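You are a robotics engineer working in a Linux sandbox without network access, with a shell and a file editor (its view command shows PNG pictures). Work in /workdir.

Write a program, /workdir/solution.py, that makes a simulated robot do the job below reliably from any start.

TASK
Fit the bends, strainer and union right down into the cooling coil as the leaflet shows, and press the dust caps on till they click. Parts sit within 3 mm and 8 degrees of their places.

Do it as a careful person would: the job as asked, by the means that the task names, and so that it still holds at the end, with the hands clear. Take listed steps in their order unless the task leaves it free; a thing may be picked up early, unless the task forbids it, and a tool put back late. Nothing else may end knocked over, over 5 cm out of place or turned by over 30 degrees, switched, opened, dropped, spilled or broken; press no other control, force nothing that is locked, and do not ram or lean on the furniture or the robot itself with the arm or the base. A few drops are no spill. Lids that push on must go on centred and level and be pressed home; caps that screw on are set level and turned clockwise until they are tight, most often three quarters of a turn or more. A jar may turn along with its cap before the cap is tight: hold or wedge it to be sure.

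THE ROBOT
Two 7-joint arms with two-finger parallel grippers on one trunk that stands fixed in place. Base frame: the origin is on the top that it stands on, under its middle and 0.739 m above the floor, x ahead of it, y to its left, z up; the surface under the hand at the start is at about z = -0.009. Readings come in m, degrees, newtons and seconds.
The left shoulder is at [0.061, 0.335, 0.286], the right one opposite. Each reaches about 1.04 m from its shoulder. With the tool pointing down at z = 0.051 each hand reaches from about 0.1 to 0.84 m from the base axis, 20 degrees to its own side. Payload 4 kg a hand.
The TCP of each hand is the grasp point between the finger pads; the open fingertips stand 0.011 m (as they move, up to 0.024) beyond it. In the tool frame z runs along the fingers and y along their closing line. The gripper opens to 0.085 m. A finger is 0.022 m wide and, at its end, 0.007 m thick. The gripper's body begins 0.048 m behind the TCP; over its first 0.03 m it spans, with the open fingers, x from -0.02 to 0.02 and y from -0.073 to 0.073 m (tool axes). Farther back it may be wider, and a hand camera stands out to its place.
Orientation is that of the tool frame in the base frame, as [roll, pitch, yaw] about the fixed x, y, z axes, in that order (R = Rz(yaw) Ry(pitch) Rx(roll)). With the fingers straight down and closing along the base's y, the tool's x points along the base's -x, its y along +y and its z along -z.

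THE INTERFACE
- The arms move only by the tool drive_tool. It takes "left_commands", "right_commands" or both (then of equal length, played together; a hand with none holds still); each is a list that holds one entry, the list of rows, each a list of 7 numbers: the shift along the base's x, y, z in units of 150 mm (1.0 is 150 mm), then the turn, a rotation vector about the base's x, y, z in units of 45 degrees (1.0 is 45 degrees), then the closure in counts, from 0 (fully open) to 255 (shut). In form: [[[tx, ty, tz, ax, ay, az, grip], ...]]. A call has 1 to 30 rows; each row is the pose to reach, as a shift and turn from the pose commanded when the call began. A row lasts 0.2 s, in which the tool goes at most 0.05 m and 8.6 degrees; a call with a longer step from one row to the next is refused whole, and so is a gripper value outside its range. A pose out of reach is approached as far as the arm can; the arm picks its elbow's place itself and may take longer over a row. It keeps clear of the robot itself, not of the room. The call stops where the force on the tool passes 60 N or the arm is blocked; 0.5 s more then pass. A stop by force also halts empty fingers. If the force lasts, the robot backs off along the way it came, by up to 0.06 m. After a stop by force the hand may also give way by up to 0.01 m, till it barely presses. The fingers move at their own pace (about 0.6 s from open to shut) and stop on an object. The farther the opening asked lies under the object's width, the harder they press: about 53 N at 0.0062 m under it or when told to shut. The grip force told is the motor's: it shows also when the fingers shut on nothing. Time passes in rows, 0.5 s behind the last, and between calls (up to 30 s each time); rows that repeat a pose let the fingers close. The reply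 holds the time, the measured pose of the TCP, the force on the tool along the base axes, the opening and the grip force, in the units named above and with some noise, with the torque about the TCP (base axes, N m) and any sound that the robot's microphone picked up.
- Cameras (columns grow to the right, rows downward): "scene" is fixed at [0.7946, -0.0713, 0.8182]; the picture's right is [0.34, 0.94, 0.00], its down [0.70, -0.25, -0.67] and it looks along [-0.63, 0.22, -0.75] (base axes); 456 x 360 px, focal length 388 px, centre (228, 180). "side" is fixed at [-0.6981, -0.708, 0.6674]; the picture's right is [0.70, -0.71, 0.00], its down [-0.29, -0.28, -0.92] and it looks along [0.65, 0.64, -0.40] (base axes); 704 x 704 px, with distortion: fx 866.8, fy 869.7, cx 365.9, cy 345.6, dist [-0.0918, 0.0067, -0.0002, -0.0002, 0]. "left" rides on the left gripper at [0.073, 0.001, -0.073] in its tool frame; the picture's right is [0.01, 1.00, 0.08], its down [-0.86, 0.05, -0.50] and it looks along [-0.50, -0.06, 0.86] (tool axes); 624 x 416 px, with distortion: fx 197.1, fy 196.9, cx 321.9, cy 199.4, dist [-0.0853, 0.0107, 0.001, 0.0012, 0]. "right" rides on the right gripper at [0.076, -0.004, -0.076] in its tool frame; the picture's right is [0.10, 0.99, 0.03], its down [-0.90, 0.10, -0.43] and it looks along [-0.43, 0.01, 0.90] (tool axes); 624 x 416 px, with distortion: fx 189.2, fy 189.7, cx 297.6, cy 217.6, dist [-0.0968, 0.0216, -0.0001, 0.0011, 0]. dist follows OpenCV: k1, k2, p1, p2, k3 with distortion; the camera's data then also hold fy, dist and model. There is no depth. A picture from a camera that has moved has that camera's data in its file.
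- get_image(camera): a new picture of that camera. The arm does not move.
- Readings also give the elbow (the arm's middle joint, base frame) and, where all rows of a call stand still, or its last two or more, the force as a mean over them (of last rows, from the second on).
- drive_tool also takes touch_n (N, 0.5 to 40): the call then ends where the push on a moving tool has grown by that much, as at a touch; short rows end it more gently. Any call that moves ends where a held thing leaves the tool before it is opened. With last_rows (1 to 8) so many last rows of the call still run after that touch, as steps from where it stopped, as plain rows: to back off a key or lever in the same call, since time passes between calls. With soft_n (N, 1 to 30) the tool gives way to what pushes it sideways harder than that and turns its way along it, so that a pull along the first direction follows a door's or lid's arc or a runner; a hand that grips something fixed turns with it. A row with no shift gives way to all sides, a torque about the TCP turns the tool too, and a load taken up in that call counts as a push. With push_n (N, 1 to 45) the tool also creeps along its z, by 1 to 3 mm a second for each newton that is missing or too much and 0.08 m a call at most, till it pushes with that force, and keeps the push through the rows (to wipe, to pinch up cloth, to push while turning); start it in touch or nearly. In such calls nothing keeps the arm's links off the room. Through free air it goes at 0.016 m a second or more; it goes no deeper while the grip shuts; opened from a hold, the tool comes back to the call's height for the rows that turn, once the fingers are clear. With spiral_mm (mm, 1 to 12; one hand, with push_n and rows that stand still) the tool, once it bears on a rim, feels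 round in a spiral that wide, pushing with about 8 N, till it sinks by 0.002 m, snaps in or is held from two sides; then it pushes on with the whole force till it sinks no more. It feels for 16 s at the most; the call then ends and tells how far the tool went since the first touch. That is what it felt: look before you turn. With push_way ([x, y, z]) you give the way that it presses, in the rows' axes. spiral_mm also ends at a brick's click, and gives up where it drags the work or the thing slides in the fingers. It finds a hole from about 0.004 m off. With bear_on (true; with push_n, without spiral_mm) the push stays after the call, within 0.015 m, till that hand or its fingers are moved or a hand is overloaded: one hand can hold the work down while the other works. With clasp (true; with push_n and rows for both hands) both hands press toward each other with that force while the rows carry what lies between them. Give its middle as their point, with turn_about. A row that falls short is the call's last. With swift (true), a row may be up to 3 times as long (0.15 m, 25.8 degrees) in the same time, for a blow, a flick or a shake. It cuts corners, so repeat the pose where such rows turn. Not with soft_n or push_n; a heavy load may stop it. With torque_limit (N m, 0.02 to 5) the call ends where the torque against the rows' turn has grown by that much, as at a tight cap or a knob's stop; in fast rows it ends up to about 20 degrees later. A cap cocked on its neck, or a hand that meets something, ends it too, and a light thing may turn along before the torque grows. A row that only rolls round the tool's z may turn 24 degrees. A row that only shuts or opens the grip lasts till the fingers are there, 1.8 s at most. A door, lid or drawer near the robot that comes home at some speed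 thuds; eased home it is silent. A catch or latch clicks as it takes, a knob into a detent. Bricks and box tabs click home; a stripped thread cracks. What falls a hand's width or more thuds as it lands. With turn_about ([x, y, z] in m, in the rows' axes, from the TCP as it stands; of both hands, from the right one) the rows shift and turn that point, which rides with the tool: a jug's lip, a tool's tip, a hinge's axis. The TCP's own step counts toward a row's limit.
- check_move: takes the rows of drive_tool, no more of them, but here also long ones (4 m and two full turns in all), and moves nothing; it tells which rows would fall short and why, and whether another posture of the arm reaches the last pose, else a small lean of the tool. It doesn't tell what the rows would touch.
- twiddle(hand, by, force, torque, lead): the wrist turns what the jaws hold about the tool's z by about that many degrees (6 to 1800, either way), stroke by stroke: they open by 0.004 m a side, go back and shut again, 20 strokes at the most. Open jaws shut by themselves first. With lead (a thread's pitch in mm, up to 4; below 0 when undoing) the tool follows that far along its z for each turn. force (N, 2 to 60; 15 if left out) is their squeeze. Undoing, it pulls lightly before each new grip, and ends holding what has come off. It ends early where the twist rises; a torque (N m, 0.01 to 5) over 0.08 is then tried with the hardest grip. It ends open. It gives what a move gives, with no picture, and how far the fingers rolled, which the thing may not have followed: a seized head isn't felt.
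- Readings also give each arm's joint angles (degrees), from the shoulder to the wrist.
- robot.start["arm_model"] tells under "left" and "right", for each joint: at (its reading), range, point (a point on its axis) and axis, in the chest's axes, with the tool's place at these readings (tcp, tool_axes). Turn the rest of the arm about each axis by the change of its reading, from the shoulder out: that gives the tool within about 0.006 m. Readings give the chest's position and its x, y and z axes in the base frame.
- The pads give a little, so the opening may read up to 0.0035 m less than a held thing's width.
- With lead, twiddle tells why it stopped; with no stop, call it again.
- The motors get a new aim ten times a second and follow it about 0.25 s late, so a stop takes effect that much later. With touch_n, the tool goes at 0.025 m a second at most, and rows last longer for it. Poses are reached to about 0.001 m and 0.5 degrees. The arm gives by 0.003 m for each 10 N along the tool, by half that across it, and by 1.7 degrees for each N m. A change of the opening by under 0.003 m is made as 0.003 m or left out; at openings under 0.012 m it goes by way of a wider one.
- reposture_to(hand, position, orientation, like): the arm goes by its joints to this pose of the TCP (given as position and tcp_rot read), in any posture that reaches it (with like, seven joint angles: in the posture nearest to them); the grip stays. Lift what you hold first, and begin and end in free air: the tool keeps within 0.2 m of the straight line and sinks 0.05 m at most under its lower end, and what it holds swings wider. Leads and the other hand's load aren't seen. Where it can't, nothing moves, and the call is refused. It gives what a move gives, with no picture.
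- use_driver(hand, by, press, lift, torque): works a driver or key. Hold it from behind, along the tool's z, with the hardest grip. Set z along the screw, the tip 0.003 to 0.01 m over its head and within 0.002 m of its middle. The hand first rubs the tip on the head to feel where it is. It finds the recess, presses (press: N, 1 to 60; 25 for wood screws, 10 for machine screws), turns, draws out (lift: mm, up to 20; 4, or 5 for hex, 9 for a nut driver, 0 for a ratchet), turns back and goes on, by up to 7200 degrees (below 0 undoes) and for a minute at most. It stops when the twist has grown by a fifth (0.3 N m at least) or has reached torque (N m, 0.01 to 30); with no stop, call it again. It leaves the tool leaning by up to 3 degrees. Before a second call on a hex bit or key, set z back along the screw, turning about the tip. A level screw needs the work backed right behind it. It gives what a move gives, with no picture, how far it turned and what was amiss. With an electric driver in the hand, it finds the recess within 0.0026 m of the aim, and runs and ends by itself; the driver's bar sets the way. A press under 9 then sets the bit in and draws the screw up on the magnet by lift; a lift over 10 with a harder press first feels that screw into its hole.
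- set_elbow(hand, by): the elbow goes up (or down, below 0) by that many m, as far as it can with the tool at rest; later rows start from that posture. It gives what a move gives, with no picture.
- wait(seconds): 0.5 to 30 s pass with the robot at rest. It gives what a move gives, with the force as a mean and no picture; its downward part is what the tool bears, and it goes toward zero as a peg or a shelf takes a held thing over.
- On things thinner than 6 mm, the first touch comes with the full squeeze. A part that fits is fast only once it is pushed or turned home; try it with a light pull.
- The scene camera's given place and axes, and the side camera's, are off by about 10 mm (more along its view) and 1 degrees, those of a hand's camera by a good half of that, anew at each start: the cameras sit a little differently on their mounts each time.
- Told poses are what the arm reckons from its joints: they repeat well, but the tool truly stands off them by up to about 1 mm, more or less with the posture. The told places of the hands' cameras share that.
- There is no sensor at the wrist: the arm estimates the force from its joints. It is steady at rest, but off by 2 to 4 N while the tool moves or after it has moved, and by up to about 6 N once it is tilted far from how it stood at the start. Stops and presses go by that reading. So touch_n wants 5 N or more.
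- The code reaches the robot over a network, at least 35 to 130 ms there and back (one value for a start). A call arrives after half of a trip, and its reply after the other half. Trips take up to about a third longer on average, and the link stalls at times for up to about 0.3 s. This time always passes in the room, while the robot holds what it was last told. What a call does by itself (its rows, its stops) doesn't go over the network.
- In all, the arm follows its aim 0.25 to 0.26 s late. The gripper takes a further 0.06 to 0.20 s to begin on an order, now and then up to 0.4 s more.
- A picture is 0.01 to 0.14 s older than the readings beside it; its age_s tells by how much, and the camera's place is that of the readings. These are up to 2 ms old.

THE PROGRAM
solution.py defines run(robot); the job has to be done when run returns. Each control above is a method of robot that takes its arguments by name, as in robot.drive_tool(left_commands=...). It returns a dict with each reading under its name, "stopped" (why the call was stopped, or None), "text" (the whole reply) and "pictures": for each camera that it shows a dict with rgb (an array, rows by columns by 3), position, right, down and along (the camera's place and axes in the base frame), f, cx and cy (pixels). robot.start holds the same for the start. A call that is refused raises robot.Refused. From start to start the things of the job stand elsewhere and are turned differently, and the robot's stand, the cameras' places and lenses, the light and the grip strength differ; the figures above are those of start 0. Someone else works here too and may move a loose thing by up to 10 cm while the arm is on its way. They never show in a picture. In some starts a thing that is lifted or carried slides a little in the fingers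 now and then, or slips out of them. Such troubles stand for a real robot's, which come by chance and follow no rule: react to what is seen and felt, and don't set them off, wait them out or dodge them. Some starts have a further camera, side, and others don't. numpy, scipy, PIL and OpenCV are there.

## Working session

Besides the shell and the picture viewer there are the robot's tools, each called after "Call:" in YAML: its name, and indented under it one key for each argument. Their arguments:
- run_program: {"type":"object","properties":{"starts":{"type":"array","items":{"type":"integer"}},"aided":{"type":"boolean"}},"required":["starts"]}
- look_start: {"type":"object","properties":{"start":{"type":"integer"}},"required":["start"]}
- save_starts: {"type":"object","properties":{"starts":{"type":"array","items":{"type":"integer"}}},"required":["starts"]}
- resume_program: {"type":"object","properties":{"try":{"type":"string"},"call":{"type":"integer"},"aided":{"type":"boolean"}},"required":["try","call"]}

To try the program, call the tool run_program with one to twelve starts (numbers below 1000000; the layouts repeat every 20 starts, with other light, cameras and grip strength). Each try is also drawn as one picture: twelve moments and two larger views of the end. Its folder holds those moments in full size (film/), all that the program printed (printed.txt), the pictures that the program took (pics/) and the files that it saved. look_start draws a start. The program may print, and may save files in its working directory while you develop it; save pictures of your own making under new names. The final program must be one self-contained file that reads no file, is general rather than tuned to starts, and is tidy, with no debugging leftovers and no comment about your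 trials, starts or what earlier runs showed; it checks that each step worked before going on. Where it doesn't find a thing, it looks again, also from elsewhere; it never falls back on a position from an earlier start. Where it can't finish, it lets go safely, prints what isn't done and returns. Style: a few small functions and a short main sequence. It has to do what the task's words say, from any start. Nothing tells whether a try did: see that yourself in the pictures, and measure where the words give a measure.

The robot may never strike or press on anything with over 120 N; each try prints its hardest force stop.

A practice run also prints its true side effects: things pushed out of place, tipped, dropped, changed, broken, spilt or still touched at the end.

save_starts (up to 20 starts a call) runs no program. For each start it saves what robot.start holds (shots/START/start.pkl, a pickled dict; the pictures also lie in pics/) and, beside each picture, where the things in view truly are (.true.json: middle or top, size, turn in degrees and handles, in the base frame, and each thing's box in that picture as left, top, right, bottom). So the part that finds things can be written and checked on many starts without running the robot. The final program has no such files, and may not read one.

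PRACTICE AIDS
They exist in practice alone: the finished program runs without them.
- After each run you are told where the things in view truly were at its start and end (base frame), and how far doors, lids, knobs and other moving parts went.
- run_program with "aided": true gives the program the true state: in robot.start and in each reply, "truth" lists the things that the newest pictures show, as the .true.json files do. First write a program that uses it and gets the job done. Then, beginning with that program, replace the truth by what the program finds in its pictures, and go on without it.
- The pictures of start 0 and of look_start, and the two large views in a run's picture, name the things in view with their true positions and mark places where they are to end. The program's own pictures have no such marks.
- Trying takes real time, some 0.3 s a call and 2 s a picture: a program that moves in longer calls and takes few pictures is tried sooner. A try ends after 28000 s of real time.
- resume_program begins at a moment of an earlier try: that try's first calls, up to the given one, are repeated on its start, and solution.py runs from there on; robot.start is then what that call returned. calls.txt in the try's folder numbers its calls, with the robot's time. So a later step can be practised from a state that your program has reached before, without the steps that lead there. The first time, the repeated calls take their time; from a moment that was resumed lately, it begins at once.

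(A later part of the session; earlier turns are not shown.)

```bash
cd /workdir && cat src/d_plan.py src/e_arm.py
```

```text
# ---------------------------------------------------------------- planning

HOVER, STAND_OFF = 0.05, 0.014
SPARE_SPOTS = [(0.11, y, 0) for y in (0, -0.1, 0.1, -0.2, -0.28)] + [
    (-0.06, -0.22, 0), (0.02, -0.41, -0.012), (0.12, -0.41, -0.012)]


class Room:
    """All that one arm has to keep clear of."""

    def __init__(self, arm, bench, without=None):
        self.arm, self.blocks, self.costs = arm, bench.blocks(), {}
        things = [STAND, arm.other.parked_balls(), bench.cups(),
                  *(part.balls() for part in bench.others(without))]
        self.balls, self.middle = np.vstack(things), bench.point((0.05, 0, 0))
        self.firsts = np.cumsum([0] + [len(thing) for thing in things[:-1]])

    def gaps(self, balls):
        """The gap between these balls and each obstacle."""
        centres, radii = balls[:, :3], balls[:, 3]
        boxes = [(box_gap(frame, corners, centres) - radii).min() for _, frame, corners in self.blocks]
        rest = (cdist(centres, self.balls[:, :3]) - radii[:, None]).min(0) - self.balls[:, 3]
        return np.r_[boxes, np.minimum.reduceat(rest, self.firsts)]

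    def arm_gaps(self, tool, width, load=None):
        joints = posture(self.arm.side, tool)
        if joints is None:
            return np.array([-1.0])
        _, elbow, wrist, _ = skeleton(self.arm.side, joints)
        hand = np.vstack([self.arm.hand(width)] + ([load.balls()] if load else []))
        return self.gaps(np.vstack([rod(elbow, wrist, 0.05), balls_at(tool, hand)]))

    def cost(self, tool, widths):
        """How awkward it is to open or shut the fingers at this pose; inf where they can't."""
        key = (np.r_[tool.ravel(), widths].round(4) + 0.0).tobytes()
        if key not in self.costs:
            self.costs[key] = np.inf
            gaps = np.inf
            for at, width in ((tool, widths[0]), (tool, widths[1]), (hover(tool), widths[1])):
                gaps = np.minimum(gaps, self.arm_gaps(at, width))
                if gaps.min() < 0.8 * MM:
                    return np.inf
            failures = sum(likeness(tool, old) for old in self.arm.failed)
            self.costs[key] = (3 * np.exp(-gaps / (4 * MM)).sum() + (lean(tool) / 30) ** 2
                               + (tool[2, 1] / 0.15) ** 2 + 9 * failures)
        return self.costs[key]

    def route(self, start, goal, width, load=None):
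        """Poses that lead up, across by the joints, and down to the goal; None if none is free."""
        side, margin = self.arm.side, 0.012 if load else 0.025
        for inward, height in product((0, 0.03, 0.06), np.arange(0.1, 0.42, 0.025)):
            top_a, top_b = (shifted(end, Z * max(height - end[2, 3], 0)
                                    + unit((self.middle - end[:3, 3]) * (1, 1, 0)) * inward)
                            for end in (start, goal))
            a, b = posture(side, top_a), posture(side, top_b)
            if a is None or b is None:
                continue
            across = [skeleton(side, q)[3] for q in np.linspace(a, b, int(abs(b - a).max() / 6) + 3)]
            upright = line(start, top_a, 0.02) + line(top_b, goal, 0.02)
            if (all(self.arm_gaps(at, width, load).min() > margin for at in across)
                    and all(self.arm_gaps(at, width).min() > -MM for at in upright)):
                return across
        return None


def lean(tool):
    return angle(tool[:3, 2], -Z)


def likeness(a, b):
    return np.exp(-(length(turn_of(a @ inverse(b))) / 14) ** 2 - (length((a - b)[:3, 3]) / 0.015) ** 2)


def hover(tool):
    return tool @ pose(-Z * HOVER)


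@dataclass
class Hold:
    """A way to hold a part: the tool's pose and the pads' place in the part's frame, the width
    held, and how far askew the fingers come down."""
    cost: float
    tool: np.ndarray
    centre: np.ndarray
    width: float
    skew: float

    def take(self, part):
        centre = carry(part.frame, self.centre)
        return pose(centre, rot("z", self.skew)) @ shifted(part.frame @ self.tool, -centre)


@dataclass
class Plan:
    """How to take a part and where to bring it."""
    cost: float
    arm: object = None
    part: Part = None
    hold: Hold = None
    opening: float = 0
    goal: np.ndarray = None
    seats: bool = False


def holds(part, bench, askew=False):
    ways, twins, turns_freely = [], part.kind.twins(), part.sunk(bench.blocks()).sum() < 3
    for grip in part.kind.grips:
        skews = [20, -20, 40, -40] if askew and grip.play else [grip.skew]
        centre, width = np.multiply(grip.centre, MM * part.scale), grip.width * MM * part.scale
        depths = (0, 0, grip.overlap), (2, 0, 4.5), (3, grip.play, 3.5), (3, -grip.play, 3.5), (9, 0, 2)
        for slant, (extra, aside, overlap) in product(grip.leans, depths):
            axes = grip.axes @ rot("y", slant)
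            tool = pose(centre + axes @ (aside * MM, 0, overlap * MM * part.scale - fingertip(width)), axes)
            ways += [Hold(grip.cost + extra + (skew / 25) ** 2, twin @ tool, carry(twin, centre), width, skew)
                     for twin, skew in product(twins, skews) if turns_freely or not skew]
    return sorted(ways, key=lambda hold: hold.cost)


def better_plan(best, arms, bench, part, goals, askew):
    """The least awkward way to bring a part to one of these poses in one grip, if it beats best."""
    for hold, room in product(holds(part, bench, askew), [Room(arm, bench, part) for arm in arms]):
        arm, take, width = room.arm, hold.take(part), hold.width
        cost = hold.cost + 0.7 * arm.parked
        if lean(take) > 66 or cost + (lean(take) / 30) ** 2 >= best.cost:
            continue
        _, sideways, upward = (goals[:, 2, :3] @ hold.tool[:3, :3]).T
        suitable = goals[(upward < -0.4) & (abs(sideways) < 0.6)]
        if not len(suitable):
            continue
        needed = width + abs(hold.skew) * 0.6 * MM
        taking, opening = min((room.cost(take, (width, needed + play)) + extra, needed + play)
                              for play, extra in ((14 * MM, 0), (6 * MM, 2)))
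        if cost + taking >= best.cost:
            continue
        for goal in suitable:
            put = goal @ hold.tool
            total = cost + taking + room.cost(put, (width, width + 6 * MM))
            if total < best.cost:
                total += abs(posture(arm.side, put) - posture(arm.side, take)).max() / 120
            if (total < best.cost - 0.2 and room.route(take, put, width, part.at(inverse(hold.tool)))
                    and room.route(arm.tool, hover(take), opening)):
                best = Plan(total, arm, part, hold, opening, goal)
    return best


def spare_poses(arms, bench, part, tilts):
    """Poses on a free spot in which the part, tilted so, can then be taken from its top."""
    rooms, goals = [Room(arm, bench, part) for arm in arms], []
    for spot in bench.point(SPARE_SPOTS):
        free = rooms[0].gaps(rod(spot + Z * 0.035, spot + Z * 0.05, 0.03, 2)).min() > 0
        if free and length(spot - part.middle()) > 0.04:
            for tilt, turn in product(tilts, range(0, 360, 30)):
                laid = part.at(pose(axes=rot("yz", (tilt, turn))))
                goals.append(shifted(laid.frame, spot - np.r_[laid.middle()[:2], laid.skin()[..., 2].min()]))
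    if 90 not in tilts:
        return goals
    aslant = [hold for hold in holds(part, bench) if 44 < lean(hold.tool) < 46]
    goals = [goal for goal in goals if any(
        room.cost(goal @ hold.tool, (hold.width, hold.width + 0.02)) < np.inf
        for hold, room in product(aslant, rooms) if goal[2, :3] @ hold.tool[:3, 2] < -0.7)]
    return [shifted(goal @ twin, Z * 5 * MM) for goal, twin in product(goals, part.kind.twins()[::2])]


def plan_step(arms, bench, step):
    """The next move toward a step: seat a part, or else stand or lay it down for a better grip."""
    parts = [part for part in bench.loose if part.kind is step.kind]
    seats = [bench.seated(step).frame @ twin for twin in step.kind.twins()]
    plan = Plan(cost=60)
    for tilts, askew in ([], False), ([0], False), ([90, -90], False), ([90, -90], True), ([180], False):
        for part in parts:
            goals = spare_poses(arms, bench, part, tilts) if tilts else seats
            plan = better_plan(plan, arms, bench, part, np.reshape(goals, (-1, 4, 4)), askew)
        if plan.arm:
            plan.seats = not tilts
            return plan
    raise Setback(f"no {step.kind.name} " + ("can be gripped" if parts else "is to be seen"))


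# ---------------------------------------------------------------- the arms

class Arm:
    """One arm. Its offset makes the poses that it tells agree with those of the other arm."""

    def __init__(self, robot, name):
        self.robot, self.name, self.side = robot, name, 1 if name == "left" else -1
        self.other, self.load, self.parked, self.failed = None, None, False, []
        self.opening, self.offset, self.mount = WIDE_OPEN, np.zeros(3), np.zeros(6)
        self.rest = pose((0.36, 0.5 * self.side, 0.45), rot("z", -60 * self.side) @ DOWN)
        self.read(robot.start)
        self.aim, camera = self.tool, robot.start["pictures"][name]
        self.camera = carry(inverse(self.tool), camera["position"] - 0.012 * np.array(camera["along"]))

    def read(self, reply):
        own = {key[len(self.name) + 1:]: np.array(reply[key]) for key in reply if key.startswith(self.name)}
        self.tool = pose(own["position"] + self.offset, rot("xyz", own["tcp_rot"]))
        self.force, self.width, self.joints = own["ft_force"], float(own["width"]), own["joint angles"]
        self.stopped, self.text = reply.get("stopped"), reply.get("text", "")

    def command(self, control, **arguments):
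        try:
            self.read(control(**arguments))
        except self.robot.Refused as refusal:
            raise Setback(f"the {self.name} arm cannot go there ({refusal})") from None

    def heard_click(self):
        return any(row.startswith("heard") and ("snap" in row or "click" in row)
                   for row in self.text.splitlines())

    def hand(self, width):
        return np.vstack([hand_balls(width), np.r_[self.camera, 0.017]])

    def parked_balls(self):
        shoulder, elbow, wrist, tool = skeleton(self.side, posture(self.side, self.rest))
        return np.vstack([rod(shoulder, elbow, 0.06), rod(elbow, wrist, 0.055),
                          rod(wrist, tool[:3, 3], 0.08)])

    def look(self):
        picture = self.robot.get_image(camera=self.name)["pictures"][self.name]
        fingers = hand_balls(self.width)
        fingers = balls_at(self.tool, fingers[fingers[:, 2] > -0.09])
        return View(picture, self.offset, self.mount, np.vstack([fingers, STAND, self.other.parked_balls()]))

    def drive(self, path, **options):
        """Run through these poses; stops early where the robot does."""
        count = round(255 * (1 - self.opening / WIDE_OPEN))
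        for first in range(0, len(path), 30):
            poses = path[first:first + 30]
            rows = [[*((at[:3, 3] - self.aim[:3, 3]) / 0.15).tolist(),
                     *(turn_of(at @ inverse(self.aim)) / 45).tolist(), count] for at in poses]
            self.command(self.robot.drive_tool, **{f"{self.name}_commands": [rows]}, **options)
            way, self.aim = unit(poses[-1][:3, 3] - self.aim[:3, 3]), poses[-1]
            if "on the row's line" in self.text:
                self.aim = shifted(self.aim, way * (way @ (self.tool - self.aim)[:3, 3]))
            elif self.stopped or "short by" in self.text:
                self.aim = self.tool
            if self.load and self.width < 5 * MM:
                self.load = None
                raise Setback("the part slipped out of the fingers")
            if self.stopped:
                break

    def move(self, *goals, step=0.04):
        """Go straight from pose to pose through free air."""
        path = [at for a, b in zip([self.aim, *goals], goals) for at in line(a, b, step)]
        self.drive(path + path[-1:])
        if self.stopped or length((self.tool - goals[-1])[:3, 3]) > 0.012:
            self.aim = self.tool
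            raise Setback(f"the {self.name} arm did not get through ({self.stopped})")

    def feel(self, goal, newtons, step):
        """Go toward a pose till the tool meets something; tells how far it is still off."""
        for _ in range(2):
            self.drive(line(self.aim, goal, step) + [goal], touch_n=newtons)
            if not self.stopped or self.heard_click():
                break
        return length((self.tool - goal)[:3, 3])

    def settle(self):
        """Work off what the arm misses its aim by in free air."""
        goal = self.aim
        for gain in (0.8, 0.6):
            miss = inverse(goal) @ self.tool
            if length(miss[:3, 3]) > 0.8 * MM or length(turn_of(miss)) > 0.8:
                self.aim = goal @ pose(miss[:3, 3] * gain, turned(turn_of(miss) * gain))
                self.move(goal)

    def set_fingers(self, opening):
        if opening != self.opening:
            self.opening = min(opening, WIDE_OPEN)
            self.drive([self.aim] * 4)

    def swing(self, goal):
        """Go by the joints, through free air, into the elbow-up posture at this pose."""
        self.command(self.robot.reposture_to, hand=self.name, position=(goal[:3, 3] - self.offset).tolist(),
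                     orientation=Rotation.from_matrix(goal[:3, :3]).as_euler("xyz", degrees=True).tolist(),
                     like=posture(self.side, goal).tolist())
        self.aim = self.tool if self.stopped else goal
        if self.stopped:
            raise Setback(f"the {self.name} arm did not get through ({self.stopped})")

    def park(self):
        if not self.parked:
            if self.tool[2, 3] < 0.24:
                self.drive(line(self.aim, shifted(self.aim, Z * (0.27 - self.tool[2, 3]))))
            self.swing(self.rest)
            self.parked = True

    def travel(self, bench, goal):
        """Go to a pose round all obstacles, with the other arm out of the way."""
        across = Room(self, bench).route(self.tool, goal, self.width, self.load)
        if not across:
            raise Setback(f"no free way for the {self.name} arm")
        self.other.park()
        self.parked = False
        if self.load:
            self.move(*across, goal)
            return
        if across[0][2, 3] > self.tool[2, 3] + 2 * MM:
            self.move(across[0])
        self.swing(across[-1])
        if length(goal[:3, 3] - self.aim[:3, 3]) > 0.1 * MM:
            self.move(goal)

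    def look_at(self, bench, target, heading, height, slant=0.42):
        """A view of a point from about this heading and height; None where the arm has none."""
        room = Room(self, bench)
        for higher, turn in product(height + np.array([0, 0.035, 0.07, 0.12]), (0, 20, -20)):
            axes = rot("z", heading + turn) @ DOWN
            tool = pose(target + axes[:, 0] * (slant * (higher + 0.075) - 0.08) + Z * higher, axes)
            if room.arm_gaps(tool, self.width).min() > 0.02 and room.route(self.tool, tool, self.width):
                with suppress(Setback):
                    self.travel(bench, tool)
                    return self.look()
        return None

    def look_round(self, bench, looks):
        """Views for these (target, heading, height), taken in the order of the wrist's roll."""
        def roll(look):
            x, y, _ = look[0] - SHOULDER * (1, self.side, 1)
            return self.side * wrap(np.degrees(np.arctan2(y, x)) - look[1] - 180)

        self.set_fingers(WIDE_OPEN)
        looks = sorted(looks, key=roll, reverse=bool(self.joints[6] > 0))
        return [view for look in looks if (view := self.look_at(bench, *look))]
```

```bash
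cd /workdir && cat src/f_job.py; cat dev.py; cat dev_drop.py
```

```text
# ---------------------------------------------------------------- getting to know the bench

def find_bench(arm):
    arm.other.park()
    for x, y, z, heading in ((0.33, 0.02, 0.3, 0), (0.36, -0.08, 0.32, -20), (0.3, 0.12, 0.34, 0),
                             (0.3, 0.02, 0.32, -160)):
        with suppress(Setback):
            arm.swing(pose((x, y, z), rot("z", heading) @ DOWN))
            if bench := spot_coil(arm.look()):
                return bench
    raise Setback("the coil is not to be seen")


def touch_rim(arm, bench):
    """The height of the sockets' rims, felt with the shut fingers."""
    arm.set_fingers(0)
    for socket, heading in product(FAR[[3, 5, 1]], (90, 0, 180)):
        axes = bench.frame[:3, :3] @ rot("z", heading * arm.side) @ DOWN
        tool = pose(bench.point(socket) + Z * fingertip(0), axes)
        with suppress(Setback):
            arm.travel(bench, shifted(tool, Z * 0.035))
            arm.feel(shifted(tool, -Z * 0.025), 6, 1.5 * MM)
            height, touched = arm.tool[2, 3] - fingertip(0), arm.stopped
            arm.move(hover(tool))
            if touched:
                return height
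    raise Setback("the coil is not where it was seen")


def calibrate(arm, bench):
    """Learn how the hand's camera truly sits, and where the coil stands, by sight and touch."""
    slack, views = [20, 20, 0, 4, 6, 15, 15, 15, 1, 1, 1], []
    for turn in (0, 35, -35):
        views += arm.look_round(bench, [
            (bench.point((0, y, RIM)), (heading + turn) * arm.side, height) for y, heading, height in (
                (-0.06, 5, 0.07), (0.06, 15, 0.16), (0, 90, 0.1), (0.05, 170, 0.07), (-0.05, 180, 0.16))])
        if len(views) >= 4 and fit_coil(views, bench, slack, (24, 6, 0)):
            higher = touch_rim(arm, bench) - bench.point(Z * RIM)[2]
            bench.frame = shifted(bench.frame, Z * higher)
            arm.mount[:3] += views[0].told[2, :3] * higher / MM
            fit_coil(views, bench, slack, (6, 0))
            return views
    raise Setback(f"the {arm.name} camera does not show the coil clearly")


def view_from_above(arm, bench, x, y, headings=range(0, 360, 60)):
    return arm.look_round(bench, [(bench.point((x, y, 0)), heading, 0.24) for heading in headings])


def view_closely(arm, bench, point, headings=range(45, 360, 90)):
    views = arm.look_round(bench, [(point, heading, 0.07, 0.85) for heading in headings])
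    return [Cutout(view, bench) for view in views]


def examine(arm, bench, part):
    """Take a close look at how a part lies; tells whether it is there at all."""
    cutouts = view_closely(arm, bench, part.middle())
    if len(cutouts) < 3:
        cutouts += view_closely(arm.other, bench, part.middle())
    cutouts = [cutout.without(bench.others(part)) for cutout in cutouts]
    if len(cutouts) < 2:
        return True
    seen = (locate if part.kind.tint == METAL else locate_cap)(cutouts, bench, part)
    note('examine', part.kind.name, len(cutouts), ((seen.middle() - part.middle()) / MM).round(1), round(angle(seen.frame[:3, 2], Z)), round(seen.share, 2)) #DBG
    if seen.share > FAINT:
        part.frame = seen.frame
    return seen.share > FAINT


def take_stock(arms, bench, views):
    """Find the loose parts in these views, and farther afield where some are missing."""
    cutouts = [Cutout(view, bench) for view in views]
    for farther in ([], [(0.12, 0.05), (-0.13, 0.12), (-0.08, 0.46), (0.14, 0.42)]):
        for arm, (x, y) in product(arms, farther):
            views = view_from_above(arm, bench, x, y * arm.side, range(30, 360, 90))
            cutouts += [Cutout(view, bench) for view in views]
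        bench.loose = find_parts(cutouts, bench)
        bench.loose = [part for part in sorted(bench.loose, key=lambda part: -part.middle()[1])
                       if not part.needs_close_look()
                       or examine(arms[int(part.middle()[1] > bench.frame[1, 3])], bench, part)]
        if len(bench.loose) == len(bench.wanted()):
            break


def get_to_know(arms):
    right, left = arms
    bench = find_bench(right)
    views = calibrate(right, bench) + view_from_above(right, bench, 0, -0.25)
    seen_from_left = copy(bench)
    left_views = calibrate(left, seen_from_left)
    left.offset = bench.point(Z * RIM) - seen_from_left.point(Z * RIM)
    for view in left_views:
        view.told = shifted(view.told, left.offset)
    views += left_views + view_from_above(left, bench, 0, 0.25)
    find_neighbours(views, bench)
    take_stock(arms, bench, views)
    return bench


def check_coil(arms, bench):
    """Look the coil over and reopen each step whose part is not in its place."""
    arm = min(arms, key=lambda arm: arm.parked)
    cutouts = view_closely(arm, bench, bench.point(Z * (RIM + 0.04)), range(0, 360, 60))
    follow_coil(cutouts, bench)
    bench.placed = [step for step in bench.placed if not absent(cutouts, bench.seated(step), bench.fitted(step))]
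    bench.home = [step for step in bench.home if step in bench.placed]
    return [cutout.view for cutout in cutouts]


def follow_coil(cutouts, bench):
    """The board may creep a little while it is worked on."""
    if cutouts:
        covers = [part.balls() for part in bench.fitted()]
        fit_coil([cutout.view for cutout in cutouts], bench, [2, 2, 0, 0.3] + [0] * 7, (8, 0), covers)


def follow_fitting(arm, bench, step):
    """Take the coil's place from the fitting that is about to be capped."""
    fitting = bench.seated(step)
    cutouts = [cutout.without(bench.fitted(step)) for cutout in view_closely(arm, bench, fitting.middle())]
    seen = fit_part(cutouts, fitting, (2, 2, 0, 0, 0, 0))
    note('fitting', ((seen.middle() - fitting.middle()) / MM).round(1), support(cutouts, seen)) #DBG
    if support(cutouts, seen)[1] < FAINT:
        raise Setback(f"the {step.name} is not in its place")
    bench.frame = shifted(bench.frame, seen.middle() - fitting.middle())


# ---------------------------------------------------------------- moving the parts

SEARCH = 1.7 * MM * np.array([(0, 0), (1, 0), (-1, 0), (0, 1), (0, -1), (2, 0), (-2, 0), (0, 0), (3, 0), (-3, 0),
                              (1, 1), (-1, -1), (1, -1), (-1, 1), (0, 2), (0, -2), (4, 0), (-4, 0), (0, 0)])


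def pick(plan, bench):
    arm, part, take = plan.arm, plan.part, plan.hold.take(plan.part)
    arm.set_fingers(plan.opening)
    arm.travel(bench, hover(take))
    if absent([Cutout(arm.look(), bench)], part, bench.others(part)):
        raise Setback(f"the {part.kind.name} has been moved")
    arm.settle()
    if arm.feel(take, 10, 5 * MM) > 3 * MM:
        raise Setback(f"the fingers met something beside the {part.kind.name}")
    miss = (inverse(take) @ arm.tool)[:3, 3] * (1, 0, 1)
    arm.set_fingers(0)
    if abs(arm.width + MM - plan.hold.width) > 3.5 * MM:
        raise Setback(f"the fingers missed the {part.kind.name}")
    if arm.feel(shifted(arm.aim, Z * 0.025), 12, 5 * MM) > 5 * MM:
        arm.feel(take, 6, 2 * MM)
        raise Setback(f"the {part.kind.name} does not come free")
    bench.loose.remove(part)
    arm.load = part.at(inverse(plan.hold.tool @ pose(miss)))


def let_go(arm):
    arm.load = None
    arm.set_fingers(arm.width + 7 * MM)
    arm.move(hover(arm.aim), step=0.02)


def set_down(arm, bench, goal):
    part = grounded(arm.load.at(goal), bench)
    put = part.frame @ inverse(arm.load.frame)
    arm.travel(bench, shifted(put, Z * 0.025))
    arm.feel(put, 5, MM)
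    bench.loose.append(part)
    let_go(arm)


def press(arm, put, least, most):
    """Push down to a seat till it clicks or bears the least force (the most, where it sticks a
    little short). Tells whether it clicked, and how far it is short."""
    rest = arm.force
    arm.feel(put, 6, 1.5 * MM)
    clicked, entry, entry_aim = arm.heard_click(), arm.tool, arm.aim
    for _ in range(25):
        short, push = arm.tool[2, 3] - put[2, 3], arm.force - rest
        enough = 11 if short > 5.5 * MM else most if short > 2 * MM else least
        if clicked or push[2] > enough or short < -5 * MM:
            break
        aside = (0.6 * (entry - arm.tool)[:3, 3] + push * 0.05 * MM) * (1, 1, 0)
        arm.drive([shifted(arm.aim, aside - Z * 2.5 * MM)] * 2)
        clicked = arm.heard_click()
    if clicked:
        arm.drive([shifted(arm.aim, -Z * 2 * MM)] * 2)
    arm.drive(line(arm.aim, shifted(entry_aim, Z * (arm.tool - entry)[2, 3]), 0.01))
    return clicked, short


def insert(plan, bench, step):
    arm, above = plan.arm, Z * (SOCKET_DEPTH + STAND_OFF)
    put = plan.goal @ inverse(arm.load.frame)
    arm.travel(bench, shifted(put, above))
    if step.fitting:
        held = arm.load.at(arm.tool @ arm.load.frame)
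        seen = fit_part([Cutout(arm.look(), bench)], held, (0, 0, 5, 0, 0, 0), (10, 5, 3))
        note('slide', ((held.middle() - seen.middle()) / MM).round(1)) #DBG
        put = shifted(put, np.clip(held.middle() - seen.middle() - MM, 0, 8 * MM))
    rim = 0
    for aside in SEARCH:
        aim = shifted(put, aside @ [unit(np.cross(put[:3, 1], Z)), put[:3, 1]])
        arm.move(shifted(aim, above))
        arm.settle()
        clicked, short = press(arm, aim, 6, 9)
        note('press', *(aside / MM).round(1), clicked, round(short / MM, 1)) #DBG
        if clicked or -5 * MM < short < 5.5 * MM or rim > 0 and short < rim - 6.5 * MM:
            bench.placed.append(step)
            if clicked or not step.fitting and abs(short) < 2 * MM:
                bench.home.append(step)
            let_go(arm)
            return
        rim = max(rim, short)
        arm.move(shifted(aim, above), step=0.01)
    raise Setback(f"the {step.kind.name} does not go home")


def confirm(arm, bench, step):
    part = bench.seated(step)
    cutouts = view_closely(arm, bench, part.middle(), (60, 180, 300))
    follow_coil(cutouts, bench)
    if absent(cutouts, part, bench.fitted(step)):
        raise Setback(f"the {step.kind.name} did not stay in its place")


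def press_home(arms, bench, step):
    """Press on a part's top with the shut fingers till it is right down; a cap, till it clicks."""
    top = carry(bench.seated(step).frame, Z * step.kind.height * bench.scale)
    tools = [pose(top + Z * fingertip(0), rot("z", heading) @ DOWN) for heading in range(0, 360, 30)]
    room, tool = min(product([Room(arm, bench) for arm in arms], tools), key=lambda way: (
        way[0].cost(shifted(way[1], Z * 0.015), (0, 0)) + 5 * way[0].arm.parked))
    arm = room.arm
    arm.set_fingers(0)
    arm.travel(bench, shifted(tool, Z * 0.02))
    arm.settle()
    clicked, short = press(arm, tool, *((50, 50) if step.fitting else (8, 30)))
    note('press top', clicked, round(short / MM, 1)) #DBG
    arm.move(hover(tool), step=0.01)
    if not (clicked or abs(short) < 2.5 * MM):
        if not step.fitting:
            bench.placed.remove(step)
        raise Setback(f"the {step.kind.name} does not go right down")
    bench.home.append(step)


def bring(arms, bench, step):
    """Put the part for a step in its place, or set it out so that this can be done."""
    plan = plan_step(arms, bench, step)
    if plan.part.needs_close_look():
        if step.fitting and plan.seats:
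            follow_fitting(plan.arm, bench, step.fitting)
        if not examine(plan.arm, bench, plan.part):
            raise Setback(f"the {step.kind.name} has been moved")
        plan = plan_step(arms, bench, step)
    try:
        pick(plan, bench)
        if plan.seats:
            insert(plan, bench, step)
        else:
            set_down(plan.arm, bench, plan.goal)
    except Setback:
        back_out(plan, bench)
        raise
    if plan.seats:
        confirm(plan.arm, bench, step)


def back_out(plan, bench):
    """Put back what the hand holds, as gently as can be, and draw the hand away."""
    arm = plan.arm
    arm.failed.append(plan.hold.take(plan.part))
    with suppress(Setback):
        if arm.load:
            set_down(arm, bench, plan.part.frame)
            return
    with suppress(Setback):
        if arm.load:
            arm.feel(shifted(arm.aim, -Z * arm.aim[2, 3]), 6, 4 * MM)
        let_go(arm)


# ---------------------------------------------------------------- the job

def pipe_up(arms, bench):
    setbacks = 0
    for _ in range(40):
        if not bench.to_do() or setbacks > 10:
            break
        step = bench.to_do()[0]
        try:
            (press_home if step in bench.placed else bring)(arms, bench, step)
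            if not bench.to_do():
                check_coil(arms, bench)
        except Setback as setback:
            print(f"{step.name}: {setback}; looking again")
            setbacks += 1
            views = check_coil(arms, bench)
            views += [view for arm in arms for view in view_from_above(arm, bench, 0, 0.25 * arm.side)]
            take_stock(arms, bench, views)


def run(robot):
    arms = right, left = Arm(robot, "right"), Arm(robot, "left")
    right.other, left.other = left, right
    to_do = STEPS
    try:
        bench = get_to_know(arms)
        try:
            pipe_up(arms, bench)
        finally:
            to_do = bench.to_do()
    except Setback as setback:
        print(setback)
    for arm in arms:
        with suppress(Setback):
            arm.park()
    print("Not done: " + ", ".join(step.name for step in to_do) if to_do else "All parts are fitted.")
# ======== dev logging
import builtins, pickle, sys, time, traceback
np.set_printoptions(precision=4, suppress=True, linewidth=220)
_F = open('out.txt', 'w'); _LOG = open('log.pkl', 'wb'); _T = {'truth': None, 'time': 0}
def note(*a): builtins.print(*a, file=_F, flush=True)
def print(*a): builtins.print(*a); note('!!', *a)
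def _who():
    f = sys._getframe(2); n = []
    while f and f.f_code.co_name != 'run':
        if f.f_code.co_name[0] not in '<_': n.append(f.f_code.co_name)
        f = f.f_back
    return '.'.join(n[::-1])
_read = Arm.read
def _read2(s, reply):
    _read(s, reply); _T['time'] = reply['time']; _T['n'] = _T.get('n', -2) + 1
    extra = [l for l in reply.get('text', '').split('\n') if not l.startswith(('time', 'left_', 'right_', 'chest', 'head '))]
    note('  #%d %.1f' % (_T['n'], reply['time']), s.name[0], _who(), (s.tool[:3, 3] * 1000).round(1), 'f', s.force, 'w', s.width, 'q', s.joints.round().astype(int), extra or '')
Arm.read = _read2
def _bench_state():
    f = sys._getframe(1)
    while f:
        b = f.f_locals.get('bench')
        if isinstance(b, Bench):
            return dict(frame=b.frame.copy(), scale=b.scale, basket=b.basket, leaflet=b.leaflet, done=[STEPS.index(s) for s in b.placed], loose=[(p.kind.name, p.frame.copy()) for p in b.loose])
        f = f.f_back
_look = Arm.look
def _look2(s):
    v = _look(s); _T['n'] += 1
    _T['v'] = _T.get('v', -1) + 1
    pickle.dump(dict(picture=v.picture, offset=s.offset, call=_T['n'], mount=s.mount, balls=v.robot_balls, tool=s.tool.copy(), width=s.width, hand=s.name, who=_who(), truth=_T['truth'], time=_T['time'],
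                     bench=_bench_state(), load=s.load and (s.load.kind.name, s.load.frame.copy())), _LOG); _LOG.flush()
    note('  #%d picture %d' % (_T['n'], _T['v']), _who())
    return v
Arm.look = _look2
_plan_step = plan_step
def plan_step(arms, bench, step):
    t = time.time(); p = _plan_step(arms, bench, step)
    note('PLAN', step.name, p.arm.name, 'final' if p.seats else 'staging', 'cost %.1f lean %.0f %.0f' % (p.cost, lean(p.hold.take(p.part)), lean(p.goal @ p.hold.tool)), p.part.middle(), 'tilt', round(angle(p.part.frame[:3, 2], Z)), 'w', round(p.hold.width, 4), 'c', p.hold.cost, p.hold.skew, '%.1fs' % (time.time() - t))
    return p
_find_parts = find_parts
def find_parts(cutouts, bench):
    P = _find_parts(cutouts, bench)
    note('FOUND', len(P), 'of', len(bench.wanted()), 'in', len(cutouts), '; '.join('%s %s t%d %.2f' % (p.kind.name, (p.middle() * 1000).round().astype(int), round(angle(p.frame[:3, 2], Z)), p.share) for p in P))
    return P
_Setback = Setback
class Setback(_Setback):
    def __init__(s, *a): super().__init__(*a); note('SETBACK', *a, _who())
class _Robot:
    def __init__(s, r): s._r = r
    def __getattr__(s, n): return getattr(s._r, n)
    def get_image(s, **k):
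        o = s._r.get_image(**k); _T['truth'] = o.get('truth'); return o
_run = run
def run(robot):
    _T['start'] = robot.start.get('truth'); _T['robot'] = robot; t = time.time(); pickle.dump(dict(start=_T['start']), _LOG)
    try: _run(_Robot(robot))
    except BaseException: note(traceback.format_exc()); builtins.print(traceback.format_exc()[-400:])
    finally:
        import resource; note('END real %.0f s, cpu %.0f s, %d MB' % (time.time() - t, time.process_time(), resource.getrusage(resource.RUSAGE_SELF).ru_maxrss // 1024))
# ======== dev: test the recovery by opening the fingers in mid-carry
_travel = Arm.travel; _D = {}
def _travel2(s, bench, goal):
    if 'rng' not in _D:
        _D['rng'] = r = np.random.default_rng(int(abs(bench.frame[0, 3]) * 1e7))
        _D['todo'] = set(r.choice(7, 1).tolist() + r.choice([7, 8, 9, 10], 3, replace=False).tolist())
    k = len(bench.home)
    if s.load and k in _D['todo']:
        _D['todo'].remove(k)
        across = Room(s, bench).route(s.tool, goal, s.width, s.load)
        if across:
            n = int(_D['rng'].uniform(0.15, 1) * len(across)) + 1
            s.move(*across[:n]); note('DROP', s.load.kind.name, (carry(inverse(bench.frame), s.tool[:3, 3]) * 1000).round())
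            s.set_fingers(s.width + 0.006); s.set_fingers(0)
    _travel(s, bench, goal)
Arm.travel = _travel2
```

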